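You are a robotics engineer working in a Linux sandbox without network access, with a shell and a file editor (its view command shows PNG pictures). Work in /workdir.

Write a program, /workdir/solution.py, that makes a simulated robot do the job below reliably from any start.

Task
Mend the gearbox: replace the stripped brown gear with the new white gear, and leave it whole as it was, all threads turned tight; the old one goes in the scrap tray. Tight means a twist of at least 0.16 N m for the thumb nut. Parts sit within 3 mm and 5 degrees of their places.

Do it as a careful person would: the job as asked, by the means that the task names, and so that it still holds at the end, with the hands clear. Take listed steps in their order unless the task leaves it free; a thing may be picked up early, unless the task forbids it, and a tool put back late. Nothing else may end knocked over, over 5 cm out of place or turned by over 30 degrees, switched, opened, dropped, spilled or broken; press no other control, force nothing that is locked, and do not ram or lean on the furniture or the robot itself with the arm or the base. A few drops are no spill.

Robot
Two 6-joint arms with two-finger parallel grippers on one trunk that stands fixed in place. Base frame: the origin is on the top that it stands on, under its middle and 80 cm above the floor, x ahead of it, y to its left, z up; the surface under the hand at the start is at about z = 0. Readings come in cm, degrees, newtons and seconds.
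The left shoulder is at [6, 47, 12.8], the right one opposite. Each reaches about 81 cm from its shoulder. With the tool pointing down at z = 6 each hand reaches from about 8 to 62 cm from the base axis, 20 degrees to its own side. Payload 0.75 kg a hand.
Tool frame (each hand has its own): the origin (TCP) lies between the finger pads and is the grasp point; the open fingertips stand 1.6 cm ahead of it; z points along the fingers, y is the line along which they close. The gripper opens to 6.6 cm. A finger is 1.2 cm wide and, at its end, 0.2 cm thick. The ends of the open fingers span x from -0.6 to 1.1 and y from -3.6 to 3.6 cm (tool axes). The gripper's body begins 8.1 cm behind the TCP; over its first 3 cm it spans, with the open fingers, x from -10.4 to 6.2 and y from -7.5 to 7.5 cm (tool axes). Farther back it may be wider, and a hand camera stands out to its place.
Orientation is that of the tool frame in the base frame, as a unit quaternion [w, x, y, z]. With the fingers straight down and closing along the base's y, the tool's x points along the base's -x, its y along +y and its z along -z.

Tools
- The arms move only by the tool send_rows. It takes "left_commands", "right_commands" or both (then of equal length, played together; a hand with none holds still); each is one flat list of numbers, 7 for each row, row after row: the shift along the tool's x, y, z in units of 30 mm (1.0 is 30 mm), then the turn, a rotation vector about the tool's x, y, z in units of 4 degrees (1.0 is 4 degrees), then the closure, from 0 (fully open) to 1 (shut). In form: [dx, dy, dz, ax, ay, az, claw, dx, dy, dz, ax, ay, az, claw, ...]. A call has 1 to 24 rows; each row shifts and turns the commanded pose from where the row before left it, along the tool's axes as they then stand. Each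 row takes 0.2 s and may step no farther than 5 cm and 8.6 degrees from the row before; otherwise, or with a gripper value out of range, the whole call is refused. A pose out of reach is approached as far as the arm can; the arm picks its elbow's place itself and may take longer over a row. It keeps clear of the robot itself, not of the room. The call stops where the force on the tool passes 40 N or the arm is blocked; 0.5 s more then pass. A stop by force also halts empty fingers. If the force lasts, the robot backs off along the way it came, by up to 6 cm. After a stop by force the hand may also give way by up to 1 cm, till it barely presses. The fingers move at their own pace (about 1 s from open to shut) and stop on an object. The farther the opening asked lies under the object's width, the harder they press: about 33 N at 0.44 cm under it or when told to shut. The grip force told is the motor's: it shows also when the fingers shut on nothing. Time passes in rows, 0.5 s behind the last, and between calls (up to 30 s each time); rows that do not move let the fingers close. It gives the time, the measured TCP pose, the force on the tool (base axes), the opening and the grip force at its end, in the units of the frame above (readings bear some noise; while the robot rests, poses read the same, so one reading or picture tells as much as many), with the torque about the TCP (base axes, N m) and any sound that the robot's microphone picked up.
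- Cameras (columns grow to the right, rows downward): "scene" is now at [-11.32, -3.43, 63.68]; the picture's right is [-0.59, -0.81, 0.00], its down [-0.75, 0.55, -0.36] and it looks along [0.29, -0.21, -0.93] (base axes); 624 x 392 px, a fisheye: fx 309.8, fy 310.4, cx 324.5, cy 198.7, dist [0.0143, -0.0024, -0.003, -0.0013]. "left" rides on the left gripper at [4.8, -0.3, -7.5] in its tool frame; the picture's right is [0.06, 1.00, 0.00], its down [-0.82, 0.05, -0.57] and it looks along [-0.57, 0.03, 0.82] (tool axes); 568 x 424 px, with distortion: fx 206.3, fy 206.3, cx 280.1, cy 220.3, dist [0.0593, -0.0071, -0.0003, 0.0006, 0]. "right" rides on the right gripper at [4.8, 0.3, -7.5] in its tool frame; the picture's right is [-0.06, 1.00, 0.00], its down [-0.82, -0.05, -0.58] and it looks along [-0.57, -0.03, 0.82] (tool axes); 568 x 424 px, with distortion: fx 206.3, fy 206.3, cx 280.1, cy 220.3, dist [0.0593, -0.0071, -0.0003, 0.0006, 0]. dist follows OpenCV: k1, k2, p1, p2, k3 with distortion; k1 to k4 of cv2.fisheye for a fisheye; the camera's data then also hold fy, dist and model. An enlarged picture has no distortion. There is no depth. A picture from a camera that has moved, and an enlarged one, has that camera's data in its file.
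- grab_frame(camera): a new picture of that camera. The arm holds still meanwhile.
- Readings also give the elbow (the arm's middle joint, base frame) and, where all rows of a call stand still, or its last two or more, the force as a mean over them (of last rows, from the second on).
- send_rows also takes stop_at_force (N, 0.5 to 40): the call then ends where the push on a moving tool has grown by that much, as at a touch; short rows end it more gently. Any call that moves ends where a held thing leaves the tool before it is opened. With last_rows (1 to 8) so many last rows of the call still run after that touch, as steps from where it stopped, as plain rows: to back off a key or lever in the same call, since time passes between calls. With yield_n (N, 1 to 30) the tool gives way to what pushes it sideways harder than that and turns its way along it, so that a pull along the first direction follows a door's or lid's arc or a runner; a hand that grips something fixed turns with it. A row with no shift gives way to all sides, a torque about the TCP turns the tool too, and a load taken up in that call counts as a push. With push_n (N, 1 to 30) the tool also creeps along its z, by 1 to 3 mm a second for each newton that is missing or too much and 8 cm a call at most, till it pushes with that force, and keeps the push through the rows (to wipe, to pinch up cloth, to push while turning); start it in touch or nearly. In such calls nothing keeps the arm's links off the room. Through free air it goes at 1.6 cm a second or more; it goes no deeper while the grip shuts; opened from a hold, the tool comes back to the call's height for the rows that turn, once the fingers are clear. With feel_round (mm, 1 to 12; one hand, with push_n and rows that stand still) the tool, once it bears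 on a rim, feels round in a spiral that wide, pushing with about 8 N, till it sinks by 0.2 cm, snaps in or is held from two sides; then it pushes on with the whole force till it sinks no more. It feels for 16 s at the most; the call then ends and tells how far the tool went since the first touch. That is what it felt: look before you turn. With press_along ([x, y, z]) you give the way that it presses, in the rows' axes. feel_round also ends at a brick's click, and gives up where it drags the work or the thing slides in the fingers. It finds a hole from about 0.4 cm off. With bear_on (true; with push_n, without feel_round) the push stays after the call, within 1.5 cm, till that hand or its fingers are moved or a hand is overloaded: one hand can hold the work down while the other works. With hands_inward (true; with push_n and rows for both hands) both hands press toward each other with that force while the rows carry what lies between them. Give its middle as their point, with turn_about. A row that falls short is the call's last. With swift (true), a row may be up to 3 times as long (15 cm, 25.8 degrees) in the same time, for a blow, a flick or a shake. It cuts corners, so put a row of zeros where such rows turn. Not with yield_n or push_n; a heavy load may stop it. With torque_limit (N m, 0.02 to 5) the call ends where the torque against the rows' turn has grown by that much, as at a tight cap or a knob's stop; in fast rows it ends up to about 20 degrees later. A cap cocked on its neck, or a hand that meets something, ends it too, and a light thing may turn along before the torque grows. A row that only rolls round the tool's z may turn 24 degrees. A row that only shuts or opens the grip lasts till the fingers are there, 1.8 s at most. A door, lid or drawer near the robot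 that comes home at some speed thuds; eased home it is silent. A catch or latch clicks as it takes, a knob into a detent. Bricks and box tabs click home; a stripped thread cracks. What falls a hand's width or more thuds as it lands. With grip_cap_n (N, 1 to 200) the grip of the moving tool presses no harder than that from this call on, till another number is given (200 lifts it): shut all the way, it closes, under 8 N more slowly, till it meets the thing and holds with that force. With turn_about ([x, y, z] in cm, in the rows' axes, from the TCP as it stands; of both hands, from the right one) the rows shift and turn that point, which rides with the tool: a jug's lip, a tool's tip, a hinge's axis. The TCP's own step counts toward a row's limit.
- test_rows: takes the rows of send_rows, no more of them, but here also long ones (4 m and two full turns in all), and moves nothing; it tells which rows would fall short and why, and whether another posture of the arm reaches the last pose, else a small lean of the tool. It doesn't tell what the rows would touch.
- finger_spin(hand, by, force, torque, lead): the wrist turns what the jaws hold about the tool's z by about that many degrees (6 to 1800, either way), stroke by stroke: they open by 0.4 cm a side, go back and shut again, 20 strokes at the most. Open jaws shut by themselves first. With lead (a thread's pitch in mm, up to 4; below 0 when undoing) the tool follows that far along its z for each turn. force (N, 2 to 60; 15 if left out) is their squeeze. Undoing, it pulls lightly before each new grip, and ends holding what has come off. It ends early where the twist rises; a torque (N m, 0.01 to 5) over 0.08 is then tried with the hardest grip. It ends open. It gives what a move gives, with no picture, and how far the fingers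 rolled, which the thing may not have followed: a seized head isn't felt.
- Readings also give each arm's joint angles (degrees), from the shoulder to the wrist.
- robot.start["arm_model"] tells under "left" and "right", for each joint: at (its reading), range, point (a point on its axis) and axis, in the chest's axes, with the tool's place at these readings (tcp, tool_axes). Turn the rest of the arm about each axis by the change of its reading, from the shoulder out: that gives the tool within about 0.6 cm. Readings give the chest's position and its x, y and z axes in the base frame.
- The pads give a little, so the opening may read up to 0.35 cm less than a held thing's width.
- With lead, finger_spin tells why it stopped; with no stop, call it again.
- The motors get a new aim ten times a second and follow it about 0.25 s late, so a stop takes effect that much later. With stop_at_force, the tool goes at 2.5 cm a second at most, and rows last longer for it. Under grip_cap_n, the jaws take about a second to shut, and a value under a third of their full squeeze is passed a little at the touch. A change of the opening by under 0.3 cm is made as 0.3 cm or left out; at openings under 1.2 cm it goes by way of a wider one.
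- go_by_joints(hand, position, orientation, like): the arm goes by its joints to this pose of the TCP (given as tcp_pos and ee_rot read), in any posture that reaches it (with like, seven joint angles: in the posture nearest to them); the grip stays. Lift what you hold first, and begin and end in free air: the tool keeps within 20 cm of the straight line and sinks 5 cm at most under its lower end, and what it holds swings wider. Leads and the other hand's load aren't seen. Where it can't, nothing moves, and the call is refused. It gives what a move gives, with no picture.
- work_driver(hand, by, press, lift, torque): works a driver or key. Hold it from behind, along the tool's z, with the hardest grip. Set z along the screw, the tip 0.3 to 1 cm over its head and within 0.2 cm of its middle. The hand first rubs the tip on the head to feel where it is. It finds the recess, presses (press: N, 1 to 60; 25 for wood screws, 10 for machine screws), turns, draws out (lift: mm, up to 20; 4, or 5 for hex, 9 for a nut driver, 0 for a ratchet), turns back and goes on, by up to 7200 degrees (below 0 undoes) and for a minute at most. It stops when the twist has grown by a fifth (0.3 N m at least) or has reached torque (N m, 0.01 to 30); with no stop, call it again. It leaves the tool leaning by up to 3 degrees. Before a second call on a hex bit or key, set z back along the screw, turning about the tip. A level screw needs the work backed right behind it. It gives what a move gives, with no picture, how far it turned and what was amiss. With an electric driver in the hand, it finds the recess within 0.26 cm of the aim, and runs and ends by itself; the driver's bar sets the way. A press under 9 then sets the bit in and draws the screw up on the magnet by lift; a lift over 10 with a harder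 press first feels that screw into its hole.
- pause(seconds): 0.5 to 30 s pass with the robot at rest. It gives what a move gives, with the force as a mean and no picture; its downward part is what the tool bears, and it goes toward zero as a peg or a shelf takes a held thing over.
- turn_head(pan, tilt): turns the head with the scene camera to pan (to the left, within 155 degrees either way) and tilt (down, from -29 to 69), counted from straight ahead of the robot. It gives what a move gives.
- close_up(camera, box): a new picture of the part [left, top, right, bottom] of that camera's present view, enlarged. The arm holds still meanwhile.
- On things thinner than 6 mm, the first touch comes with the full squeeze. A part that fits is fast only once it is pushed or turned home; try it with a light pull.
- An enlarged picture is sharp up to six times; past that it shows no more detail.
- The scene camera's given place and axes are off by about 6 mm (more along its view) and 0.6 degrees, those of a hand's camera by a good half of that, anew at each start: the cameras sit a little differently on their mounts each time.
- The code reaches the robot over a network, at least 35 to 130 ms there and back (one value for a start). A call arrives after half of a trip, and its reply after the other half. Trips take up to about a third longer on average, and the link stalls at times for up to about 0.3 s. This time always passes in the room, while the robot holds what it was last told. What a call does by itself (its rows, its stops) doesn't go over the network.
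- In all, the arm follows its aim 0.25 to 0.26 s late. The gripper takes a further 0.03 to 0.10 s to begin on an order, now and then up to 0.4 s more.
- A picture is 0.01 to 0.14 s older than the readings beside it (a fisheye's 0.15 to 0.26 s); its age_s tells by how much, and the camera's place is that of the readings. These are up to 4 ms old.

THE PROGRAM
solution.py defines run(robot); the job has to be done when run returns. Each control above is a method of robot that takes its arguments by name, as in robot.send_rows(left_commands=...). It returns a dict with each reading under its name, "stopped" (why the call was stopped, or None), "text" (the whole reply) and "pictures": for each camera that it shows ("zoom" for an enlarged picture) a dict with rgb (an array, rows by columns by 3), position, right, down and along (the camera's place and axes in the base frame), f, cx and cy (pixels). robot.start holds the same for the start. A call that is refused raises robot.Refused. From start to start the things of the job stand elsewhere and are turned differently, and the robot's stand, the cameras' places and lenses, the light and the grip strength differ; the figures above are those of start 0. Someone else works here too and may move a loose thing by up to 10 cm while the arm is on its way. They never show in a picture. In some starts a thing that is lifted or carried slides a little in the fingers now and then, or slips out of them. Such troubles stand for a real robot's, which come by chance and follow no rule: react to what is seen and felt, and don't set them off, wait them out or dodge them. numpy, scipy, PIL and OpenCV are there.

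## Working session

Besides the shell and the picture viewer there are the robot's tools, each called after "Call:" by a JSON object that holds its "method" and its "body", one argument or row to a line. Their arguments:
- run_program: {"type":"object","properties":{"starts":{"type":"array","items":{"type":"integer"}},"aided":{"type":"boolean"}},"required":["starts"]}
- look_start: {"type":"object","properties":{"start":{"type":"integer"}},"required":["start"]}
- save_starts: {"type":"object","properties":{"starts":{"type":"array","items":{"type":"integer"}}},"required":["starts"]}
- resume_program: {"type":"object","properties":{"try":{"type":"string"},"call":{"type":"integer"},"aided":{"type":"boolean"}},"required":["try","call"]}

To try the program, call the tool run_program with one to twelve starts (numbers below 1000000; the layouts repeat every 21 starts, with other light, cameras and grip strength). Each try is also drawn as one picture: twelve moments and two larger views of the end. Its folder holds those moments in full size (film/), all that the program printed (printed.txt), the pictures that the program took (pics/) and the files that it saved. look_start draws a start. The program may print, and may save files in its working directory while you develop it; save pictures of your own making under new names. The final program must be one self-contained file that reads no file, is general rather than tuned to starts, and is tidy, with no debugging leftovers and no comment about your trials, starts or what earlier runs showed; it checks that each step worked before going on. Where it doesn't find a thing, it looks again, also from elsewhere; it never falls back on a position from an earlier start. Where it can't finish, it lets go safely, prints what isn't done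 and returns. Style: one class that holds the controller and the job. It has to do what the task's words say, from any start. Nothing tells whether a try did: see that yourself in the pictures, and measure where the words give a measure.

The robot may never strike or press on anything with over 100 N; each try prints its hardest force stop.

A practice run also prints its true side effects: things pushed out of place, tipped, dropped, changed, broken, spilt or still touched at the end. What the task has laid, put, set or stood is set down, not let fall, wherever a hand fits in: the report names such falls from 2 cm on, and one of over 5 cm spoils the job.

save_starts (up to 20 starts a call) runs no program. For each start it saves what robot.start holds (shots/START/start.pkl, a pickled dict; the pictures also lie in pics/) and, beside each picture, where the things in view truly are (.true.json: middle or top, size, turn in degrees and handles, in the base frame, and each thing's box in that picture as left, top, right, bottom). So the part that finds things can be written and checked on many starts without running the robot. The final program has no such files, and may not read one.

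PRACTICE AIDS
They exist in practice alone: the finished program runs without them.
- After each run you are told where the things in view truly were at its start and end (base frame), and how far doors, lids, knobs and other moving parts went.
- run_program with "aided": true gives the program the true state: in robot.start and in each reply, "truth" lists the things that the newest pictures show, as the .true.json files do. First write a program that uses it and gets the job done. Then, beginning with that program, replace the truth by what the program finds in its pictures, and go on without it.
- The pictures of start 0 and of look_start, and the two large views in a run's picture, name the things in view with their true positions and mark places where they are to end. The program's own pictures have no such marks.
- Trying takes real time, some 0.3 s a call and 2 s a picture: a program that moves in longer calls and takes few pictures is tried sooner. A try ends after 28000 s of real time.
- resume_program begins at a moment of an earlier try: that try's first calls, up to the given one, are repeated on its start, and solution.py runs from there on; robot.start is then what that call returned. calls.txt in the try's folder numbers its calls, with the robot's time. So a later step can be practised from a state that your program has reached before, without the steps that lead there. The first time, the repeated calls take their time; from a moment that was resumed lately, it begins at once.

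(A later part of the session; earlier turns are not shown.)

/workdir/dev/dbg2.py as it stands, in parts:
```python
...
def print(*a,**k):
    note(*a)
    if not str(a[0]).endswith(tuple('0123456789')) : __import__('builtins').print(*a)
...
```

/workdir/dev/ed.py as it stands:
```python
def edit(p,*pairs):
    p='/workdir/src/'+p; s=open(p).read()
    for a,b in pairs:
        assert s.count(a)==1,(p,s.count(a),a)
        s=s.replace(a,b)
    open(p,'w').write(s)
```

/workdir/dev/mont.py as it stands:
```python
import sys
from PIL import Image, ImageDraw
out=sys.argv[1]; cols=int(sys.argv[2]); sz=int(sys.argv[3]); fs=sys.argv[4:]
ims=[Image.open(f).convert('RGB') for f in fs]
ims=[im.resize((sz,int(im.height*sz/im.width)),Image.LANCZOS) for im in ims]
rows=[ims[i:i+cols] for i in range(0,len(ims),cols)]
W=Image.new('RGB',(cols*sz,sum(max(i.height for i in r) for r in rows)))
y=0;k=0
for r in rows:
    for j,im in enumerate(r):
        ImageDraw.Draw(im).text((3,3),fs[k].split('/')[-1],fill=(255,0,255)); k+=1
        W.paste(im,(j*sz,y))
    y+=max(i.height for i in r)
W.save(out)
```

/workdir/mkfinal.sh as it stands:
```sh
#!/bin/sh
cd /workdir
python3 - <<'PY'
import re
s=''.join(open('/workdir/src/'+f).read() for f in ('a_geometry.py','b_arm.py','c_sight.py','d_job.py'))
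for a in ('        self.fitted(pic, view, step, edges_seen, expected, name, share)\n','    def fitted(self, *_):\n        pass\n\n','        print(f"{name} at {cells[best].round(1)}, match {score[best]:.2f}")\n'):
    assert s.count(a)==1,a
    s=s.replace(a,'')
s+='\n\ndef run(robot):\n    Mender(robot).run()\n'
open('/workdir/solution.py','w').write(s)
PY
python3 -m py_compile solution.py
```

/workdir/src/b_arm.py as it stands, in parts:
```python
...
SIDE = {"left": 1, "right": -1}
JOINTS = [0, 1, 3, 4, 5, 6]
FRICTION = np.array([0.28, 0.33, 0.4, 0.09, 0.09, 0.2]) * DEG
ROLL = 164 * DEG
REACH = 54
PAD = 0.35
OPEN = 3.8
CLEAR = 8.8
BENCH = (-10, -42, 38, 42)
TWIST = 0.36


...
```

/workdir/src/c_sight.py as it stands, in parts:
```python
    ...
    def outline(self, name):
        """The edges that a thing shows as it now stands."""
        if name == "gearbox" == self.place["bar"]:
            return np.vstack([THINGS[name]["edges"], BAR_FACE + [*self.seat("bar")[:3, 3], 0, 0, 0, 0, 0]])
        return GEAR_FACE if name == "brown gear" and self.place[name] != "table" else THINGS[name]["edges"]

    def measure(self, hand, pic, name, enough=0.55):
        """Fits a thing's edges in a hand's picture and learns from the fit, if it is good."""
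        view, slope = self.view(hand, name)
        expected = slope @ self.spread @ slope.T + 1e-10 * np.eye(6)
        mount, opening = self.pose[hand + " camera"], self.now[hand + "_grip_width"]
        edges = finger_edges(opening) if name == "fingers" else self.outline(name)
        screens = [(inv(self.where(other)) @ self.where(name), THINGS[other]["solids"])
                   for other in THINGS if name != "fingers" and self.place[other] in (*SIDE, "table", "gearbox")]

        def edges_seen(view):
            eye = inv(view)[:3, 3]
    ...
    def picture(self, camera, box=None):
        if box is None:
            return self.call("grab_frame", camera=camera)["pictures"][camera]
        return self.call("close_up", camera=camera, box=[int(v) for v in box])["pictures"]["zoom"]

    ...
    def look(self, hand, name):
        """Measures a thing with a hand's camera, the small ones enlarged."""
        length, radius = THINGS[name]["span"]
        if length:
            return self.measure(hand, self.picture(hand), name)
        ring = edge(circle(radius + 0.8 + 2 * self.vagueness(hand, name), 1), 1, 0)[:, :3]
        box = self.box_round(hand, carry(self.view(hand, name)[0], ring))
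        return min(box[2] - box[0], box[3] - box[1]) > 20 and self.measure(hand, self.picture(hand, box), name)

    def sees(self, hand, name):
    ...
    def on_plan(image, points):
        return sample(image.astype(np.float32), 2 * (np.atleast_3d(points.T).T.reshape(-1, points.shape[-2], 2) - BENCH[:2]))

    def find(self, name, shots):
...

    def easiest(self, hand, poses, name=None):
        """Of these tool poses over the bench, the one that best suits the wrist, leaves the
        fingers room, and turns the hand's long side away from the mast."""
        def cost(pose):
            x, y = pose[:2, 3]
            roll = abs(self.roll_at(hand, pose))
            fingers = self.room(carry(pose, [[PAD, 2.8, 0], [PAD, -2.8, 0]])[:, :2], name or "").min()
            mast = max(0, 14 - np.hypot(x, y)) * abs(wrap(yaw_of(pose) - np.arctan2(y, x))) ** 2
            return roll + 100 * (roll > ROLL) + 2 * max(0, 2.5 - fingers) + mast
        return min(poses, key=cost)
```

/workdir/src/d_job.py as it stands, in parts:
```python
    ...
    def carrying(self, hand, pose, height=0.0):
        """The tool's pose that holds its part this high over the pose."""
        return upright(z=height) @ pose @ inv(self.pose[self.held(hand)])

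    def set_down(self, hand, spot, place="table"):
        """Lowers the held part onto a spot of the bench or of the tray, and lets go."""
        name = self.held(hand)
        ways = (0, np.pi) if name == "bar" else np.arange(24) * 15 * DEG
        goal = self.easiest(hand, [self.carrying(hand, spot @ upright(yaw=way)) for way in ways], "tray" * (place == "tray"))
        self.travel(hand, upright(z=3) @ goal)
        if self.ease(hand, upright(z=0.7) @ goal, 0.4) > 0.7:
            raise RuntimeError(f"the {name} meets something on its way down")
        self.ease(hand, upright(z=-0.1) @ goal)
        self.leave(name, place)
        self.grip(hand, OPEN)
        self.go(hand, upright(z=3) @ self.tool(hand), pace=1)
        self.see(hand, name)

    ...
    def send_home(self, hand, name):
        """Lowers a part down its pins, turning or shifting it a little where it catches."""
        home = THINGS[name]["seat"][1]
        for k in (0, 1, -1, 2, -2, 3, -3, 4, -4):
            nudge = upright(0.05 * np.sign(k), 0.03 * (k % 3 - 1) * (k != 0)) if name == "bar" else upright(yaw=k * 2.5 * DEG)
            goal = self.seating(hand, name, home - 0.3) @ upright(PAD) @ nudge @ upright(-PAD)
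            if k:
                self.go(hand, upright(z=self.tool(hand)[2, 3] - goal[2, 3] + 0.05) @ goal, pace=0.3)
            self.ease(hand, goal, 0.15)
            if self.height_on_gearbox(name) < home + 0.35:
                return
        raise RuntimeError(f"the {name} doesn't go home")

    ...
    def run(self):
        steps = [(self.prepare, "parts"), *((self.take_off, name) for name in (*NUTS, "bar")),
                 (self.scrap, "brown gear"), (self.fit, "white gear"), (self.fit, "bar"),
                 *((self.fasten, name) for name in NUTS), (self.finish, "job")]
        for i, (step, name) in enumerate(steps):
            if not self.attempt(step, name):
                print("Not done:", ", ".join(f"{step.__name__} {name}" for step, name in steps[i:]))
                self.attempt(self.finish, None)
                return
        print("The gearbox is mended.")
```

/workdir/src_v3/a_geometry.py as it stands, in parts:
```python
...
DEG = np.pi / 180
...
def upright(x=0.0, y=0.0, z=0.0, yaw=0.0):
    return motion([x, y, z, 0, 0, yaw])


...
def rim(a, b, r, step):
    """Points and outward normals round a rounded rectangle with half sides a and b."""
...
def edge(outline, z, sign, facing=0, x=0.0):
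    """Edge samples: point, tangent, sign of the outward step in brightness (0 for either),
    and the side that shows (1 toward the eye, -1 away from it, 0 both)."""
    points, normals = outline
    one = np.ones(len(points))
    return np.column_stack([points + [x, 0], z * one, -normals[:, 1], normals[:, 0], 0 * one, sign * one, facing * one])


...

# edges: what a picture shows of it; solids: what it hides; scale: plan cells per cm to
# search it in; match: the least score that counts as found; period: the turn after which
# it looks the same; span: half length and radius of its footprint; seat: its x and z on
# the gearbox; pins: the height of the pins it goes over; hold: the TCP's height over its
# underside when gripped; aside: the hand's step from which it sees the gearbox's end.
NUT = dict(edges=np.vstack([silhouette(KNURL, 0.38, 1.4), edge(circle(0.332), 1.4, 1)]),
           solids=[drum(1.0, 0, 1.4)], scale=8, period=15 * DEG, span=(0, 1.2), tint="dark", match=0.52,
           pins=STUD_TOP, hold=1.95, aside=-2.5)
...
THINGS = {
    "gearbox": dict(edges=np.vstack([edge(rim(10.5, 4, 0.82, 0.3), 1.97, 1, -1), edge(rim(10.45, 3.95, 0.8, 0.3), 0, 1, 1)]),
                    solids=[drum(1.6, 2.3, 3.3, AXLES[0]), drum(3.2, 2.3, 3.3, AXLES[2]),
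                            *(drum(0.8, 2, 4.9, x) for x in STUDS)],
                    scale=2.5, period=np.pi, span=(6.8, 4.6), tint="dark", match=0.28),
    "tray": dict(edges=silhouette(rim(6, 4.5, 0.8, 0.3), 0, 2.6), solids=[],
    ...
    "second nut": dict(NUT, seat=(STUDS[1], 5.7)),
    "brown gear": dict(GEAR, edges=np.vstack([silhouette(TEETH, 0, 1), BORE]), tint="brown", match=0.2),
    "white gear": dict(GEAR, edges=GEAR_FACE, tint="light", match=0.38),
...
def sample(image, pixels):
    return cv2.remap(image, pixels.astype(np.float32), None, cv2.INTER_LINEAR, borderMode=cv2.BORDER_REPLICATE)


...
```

```bash
cd /workdir; python3 - <<'EOF'
import glob,re
for f in sorted(glob.glob('runs/02[012478]_start*/dev.txt')):
    t=open(f).read()
    if '===== scrap brown' not in t: continue
    p=t.split('===== scrap brown gear')[1].split('=====')[0]
    print(f[5:-8].replace('_start','s'),' '.join('%s%s:%s'%('T' if m[2]=='tray' else 'b',m[1],m[4]) for m in re.finditer(r'\[(\d+)\] (tray|brown gear) +n +(\d+) share ([\d.]+)',p) if m[2]!='tray' or 1),end=' | ')
EOF
cat dev/show.py
```

```text
020s10 T174:0.96 b182:0.68 | 020s11 T178:0.89 b186:0.73 | 020s12 b171:0.78 b182:0.83 b184:0.80 T190:1.00 b198:0.75 | 020s5 b177:0.74 b188:0.68 b190:0.70 T196:0.84 b204:0.79 | 020s7 b176:0.75 b187:0.78 b189:0.73 T195:0.98 b203:0.66 | 021s14 T184:0.90 b191:0.71 | 021s15 T188:0.94 b195:0.76 | 021s16 T182:0.98 b189:0.74 | 021s17 T187:1.00 b195:0.71 | 021s19 T179:0.89 b187:0.74 | 021s20 T184:0.95 b191:0.73 | 021s22 T192:0.83 b199:0.81 | 021s29 T172:0.93 b179:0.70 | 021s30 T172:0.91 b180:0.67 | 021s6 b181:0.71 b192:0.58 b194:0.58 T204:0.85 b211:0.77 | 022s20 T205:0.98 b213:0.71 | 022s41 T203:1.00 b211:0.71 | 022s43 T229:0.88 b236:0.87 | 022s44 b240:0.74 b251:0.79 b253:0.77 T263:0.95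 b271:0.68 | 022s45 b237:0.71 b242:0.73 b244:0.63 T252:0.98 b259:0.78 | 022s46 T209:0.98 b217:0.71 | 022s47 b214:0.76 b225:0.78 b227:0.76 T233:0.88 b240:0.71 | 022s48 b202:0.76 b213:0.73 b215:0.68 T221:0.98 b229:0.82 | 022s49 b207:0.74 b218:0.75 b220:0.00 b221:0.00 b222:0.00 b234:0.67 b236:0.69 T244:1.00 b252:0.67 | 022s50 T198:0.85 b205:0.66 | 022s51 T190:0.91 b198:0.69 | 022s52 T202:0.87 b210:0.69 | 024s101 T206:1.00 b214:0.69 | 024s105 T229:0.98 b237:0.69 | 024s108 b228:0.72 b233:0.71 b235:0.68 T245:0.98 b253:0.76 | 024s110 b218:0.74 b229:0.74 b231:0.74 T241:0.89 b249:0.71 | 027s108 b368:0.71 b373:0.63 b375:0.69 T381:1.00 b392:0.80 | 027s210 T337:1.00 | 027s218 T313:0.79 | 028s210 T224:1.00 b242:0.81 b244:0.72 T250:1.00 b258:0.74 | 028s212 b229:0.75 b240:0.80 b242:0.78 T248:0.86 b266:0.76 b268:0.67 T274:0.87 b282:0.66 | 028s218 T207:0.82 b226:0.67 b228:0.69 T236:0.81 b244:0.69 | exec(open('/workdir/dev/off.py').read())
fs=[]
for i,a in enumerate(sys.argv[1:]):
    r,c=a.split(':'); f='/workdir/runs/%s/m_%03d.pkl'%(r.replace('s','_start'),int(c))
    s,h,p,n=load(f)
    if 'nut' in n: s.doubt(n,0,[0,0,4],afresh=False)
    s.measure(h,p,n); print(a,n,line(s.last)); fs.append('/tmp/v_%s.jpg'%a.replace(':','_')); draw(s.last,fs[-1],gamma=.7)
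os.system('python3 /workdir/dev/mont.py /tmp/m1.jpg %d %d '%((3,640) if len(fs)<10 else (4,480))+' '.join(fs))
```

```bash
cd /workdir; cp -r src src_v4; python3 - <<'EOF'
exec(open('/workdir/dev/ed.py').read())
edit('a_geometry.py',
('''# edges: what a picture shows of it; solids: what it hides; scale: plan cells per cm to
# search it in; match: the least score that counts as found; period: the turn after which
# it looks the same; span: half length and radius of its footprint; seat: its x and z on
# the gearbox; pins: the height of the pins it goes over; hold: the TCP's height over its
# underside when gripped; aside: the hand's step from which it sees the gearbox's end.
''','''# edges: what a picture shows of it; solids: what it hides; scale: plan cells per cm to
# search it in; tint: its colour on the bench; match: the least score that counts as found;
# broken: the share of its edges that may be missing; period: the turn after which it looks
# the same; span: half length and radius of its footprint; seat: its x and z on the gearbox;
# pins: the height of the pins it goes over; hold: the TCP's height over its underside when
# gripped; aside: the hand's step from which it sees the gearbox's end.
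'''),
('''tint="brown", match=0.2),''','''tint="brown", match=0.2, broken=0.2),'''))
edit('b_arm.py',
('''JOINTS = [0, 1, 3, 4, 5, 6]
FRICTION = np.array([0.28, 0.33, 0.4, 0.09, 0.09, 0.2]) * DEG
ROLL = 164 * DEG
REACH = 54
PAD = 0.35
OPEN = 3.8
CLEAR = 8.8
BENCH = (-10, -42, 38, 42)
TWIST = 0.36
''','''JOINTS = [0, 1, 3, 4, 5, 6]  # the readings that belong to real joints
FRICTION = np.array([0.28, 0.33, 0.4, 0.09, 0.09, 0.2]) * DEG  # how far each trails its aim
ROLL = 164 * DEG  # the wrist's range, either way
REACH = 54  # the farthest from its shoulder that a hand works
PAD = 0.35  # the pads' middle, along the tool's x
OPEN = 3.8  # an opening that clears every part's grip
CLEAR = 8.8  # a height that clears the gearbox
BENCH = (-10, -42, 38, 42)  # the window in which things are sought
TWIST = 0.36  # N m as read: twice what counts as tight, plus the wrist's friction
'''))
edit('c_sight.py',
('''        """The edges that a thing shows as it now stands."""
        if name == "gearbox" == self.place["bar"]:
''','''        """The edges that a thing shows as it now stands."""
        if name == "gearbox" and self.place["bar"] == "gearbox":
'''),
('''        if name == "gearbox" == self.place["bar"]:
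            edges = np.vstack([edges, edge''','''        if name == "gearbox" and self.place["bar"] == "gearbox":
            edges = np.vstack([edges, edge'''),
('''        return sample(image.astype(np.float32), 2 * (np.atleast_3d(points.T).T.reshape(-1, points.shape[-2], 2) - BENCH[:2]))
''','''        """The values that a plan of the bench has at these points."""
        return sample(image.astype(np.float32), 2 * (points.reshape(-1, points.shape[-2], 2) - BENCH[:2]))
'''),
('''    def measure(self, hand, pic, name, enough=0.55):
        """Fits a thing's edges in a hand's picture and learns from the fit, if it is good."""
''','''    def measure(self, hand, pic, name, enough):
        """Fits a thing's edges in a hand's picture and learns from the fit, if it meets enough of them."""
'''),
('''        length, radius = THINGS[name]["span"]
        if length:
            return self.measure(hand, self.picture(hand), name)
''','''        length, radius = THINGS[name]["span"]
        enough = 0.55 * (1 - THINGS[name].get("broken", 0))
        if length:
            return self.measure(hand, self.picture(hand), name, enough)
'''),
('''        return min(box[2] - box[0], box[3] - box[1]) > 20 and self.measure(hand, self.picture(hand, box), name)
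''','''        in_view = min(box[2] - box[0], box[3] - box[1]) > 20
        return in_view and self.measure(hand, self.picture(hand, box), name, enough)
'''))
edit('d_job.py',
('''                print("Not done:", ", ".join(f"{step.__name__} {name}" for step, name in steps[i:]))
''','''                left = ", ".join(f"{step.__name__} the {name}" for step, name in steps[i:])
                print(f"Not done: {left.replace('_', ' ')}.")
'''))
EOF
./mkfinal.sh; grep -n "measure(" solution.py; awk 'length>120{print FILENAME": "FNR": "length}' solution.py; wc -l solution.py; grep -n "open(\|pickle\|truth\|import " solution.py
python3 - <<'EOF'
import ast,builtins,symtable
src=open('/workdir/solution.py').read(); t=ast.parse(src)
top={n.id for x in t.body for n in ast.walk(x) if isinstance(x,ast.Assign) and isinstance(n,ast.Name) and isinstance(n.ctx,ast.Store)}|{x.name for x in t.body if isinstance(x,(ast.FunctionDef,ast.ClassDef))}
used=[n.id for n in ast.walk(t) if isinstance(n,ast.Name) and isinstance(n.ctx,ast.Load)]
print('unused top',[n for n in top if n not in used])
C=[x for x in t.body if isinstance(x,ast.ClassDef)][0]; attrs=[n.attr for n in ast.walk(t) if isinstance(n,ast.Attribute)]
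print('unused methods',[m.name for m in C.body if isinstance(m,ast.FunctionDef) and m.name not in attrs])
def walk(s):
    for y in s.get_symbols():
        if y.is_global() and y.get_name() not in top|{'np','cv2','Rotation'} and not hasattr(builtins,y.get_name()): print('undefined',y.get_name(),s.get_name())
    for c in s.get_children(): walk(c)
walk(symtable.symtable(src,'s','exec'))
EOF
```

```text
613:    def measure(self, hand, pic, name, enough):
683:            return self.measure(hand, self.picture(hand), name, enough)
687:        return in_view and self.measure(hand, self.picture(hand, box), name, enough)
868:            if all(self.measure(hand, self.picture(hand, box), "fingers", 0.85)
solution.py: 166: 125
solution.py: 971: 125
solution.py: 1030: 126
1202 solution.py
7:import cv2
8:import numpy as np
9:from scipy.spatial.transform import Rotation
unused top []
unused methods ['__init__']
```

```bash
cd /workdir; python3 - <<'EOF'
exec(open('/workdir/dev/ed.py').read())
edit('a_geometry.py',
('''    "gearbox": dict(edges=np.vstack([edge(rim(10.5, 4, 0.82, 0.3), 1.97, 1, -1), edge(rim(10.45, 3.95, 0.8, 0.3), 0, 1, 1)]),
''','''    "gearbox": dict(edges=np.vstack([edge(rim(10.5, 4, 0.82, 0.3), 1.97, 1, -1),
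                                     edge(rim(10.45, 3.95, 0.8, 0.3), 0, 1, 1)]),
'''))
edit('d_job.py',
('''        goal = self.easiest(hand, [self.carrying(hand, spot @ upright(yaw=way)) for way in ways], "tray" * (place == "tray"))
''','''        goals = [self.carrying(hand, spot @ upright(yaw=way)) for way in ways]
        goal = self.easiest(hand, goals, place)
'''),
('''            nudge = upright(0.05 * np.sign(k), 0.03 * (k % 3 - 1) * (k != 0)) if name == "bar" else upright(yaw=k * 2.5 * DEG)
''','''            shift = upright(0.05 * np.sign(k), 0.03 * (k % 3 - 1) * (k != 0))
            nudge = shift if name == "bar" else upright(yaw=k * 2.5 * DEG)
'''))
edit('c_sight.py',
('''    def easiest(self, hand, poses, name=None):
        """Of these tool poses over the bench, the one that best suits the wrist, leaves the
        fingers room, and turns the hand's long side away from the mast."""
''','''    def easiest(self, hand, poses, target):
        """Of these tool poses over a target, the one that best suits the wrist, keeps the
        fingers off other things, and turns the hand's long side away from the mast."""
'''),
('''[:, :2], name or "").min()''','''[:, :2], target).min()'''))
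EOF
./mkfinal.sh; grep -n "easiest(" solution.py; awk 'length>120{print FILENAME": "FNR": "length}' solution.py; cp solution.py final_v5.py
```

```text
836:    def easiest(self, hand, poses, target):
946:        goal = self.easiest(hand, [gripping(self.pose[name], hold, way) for way in ways], name)
973:        goal = self.easiest(hand, goals, place)
1135:        self.travel(hand, self.easiest(hand, over, "tray"))
```

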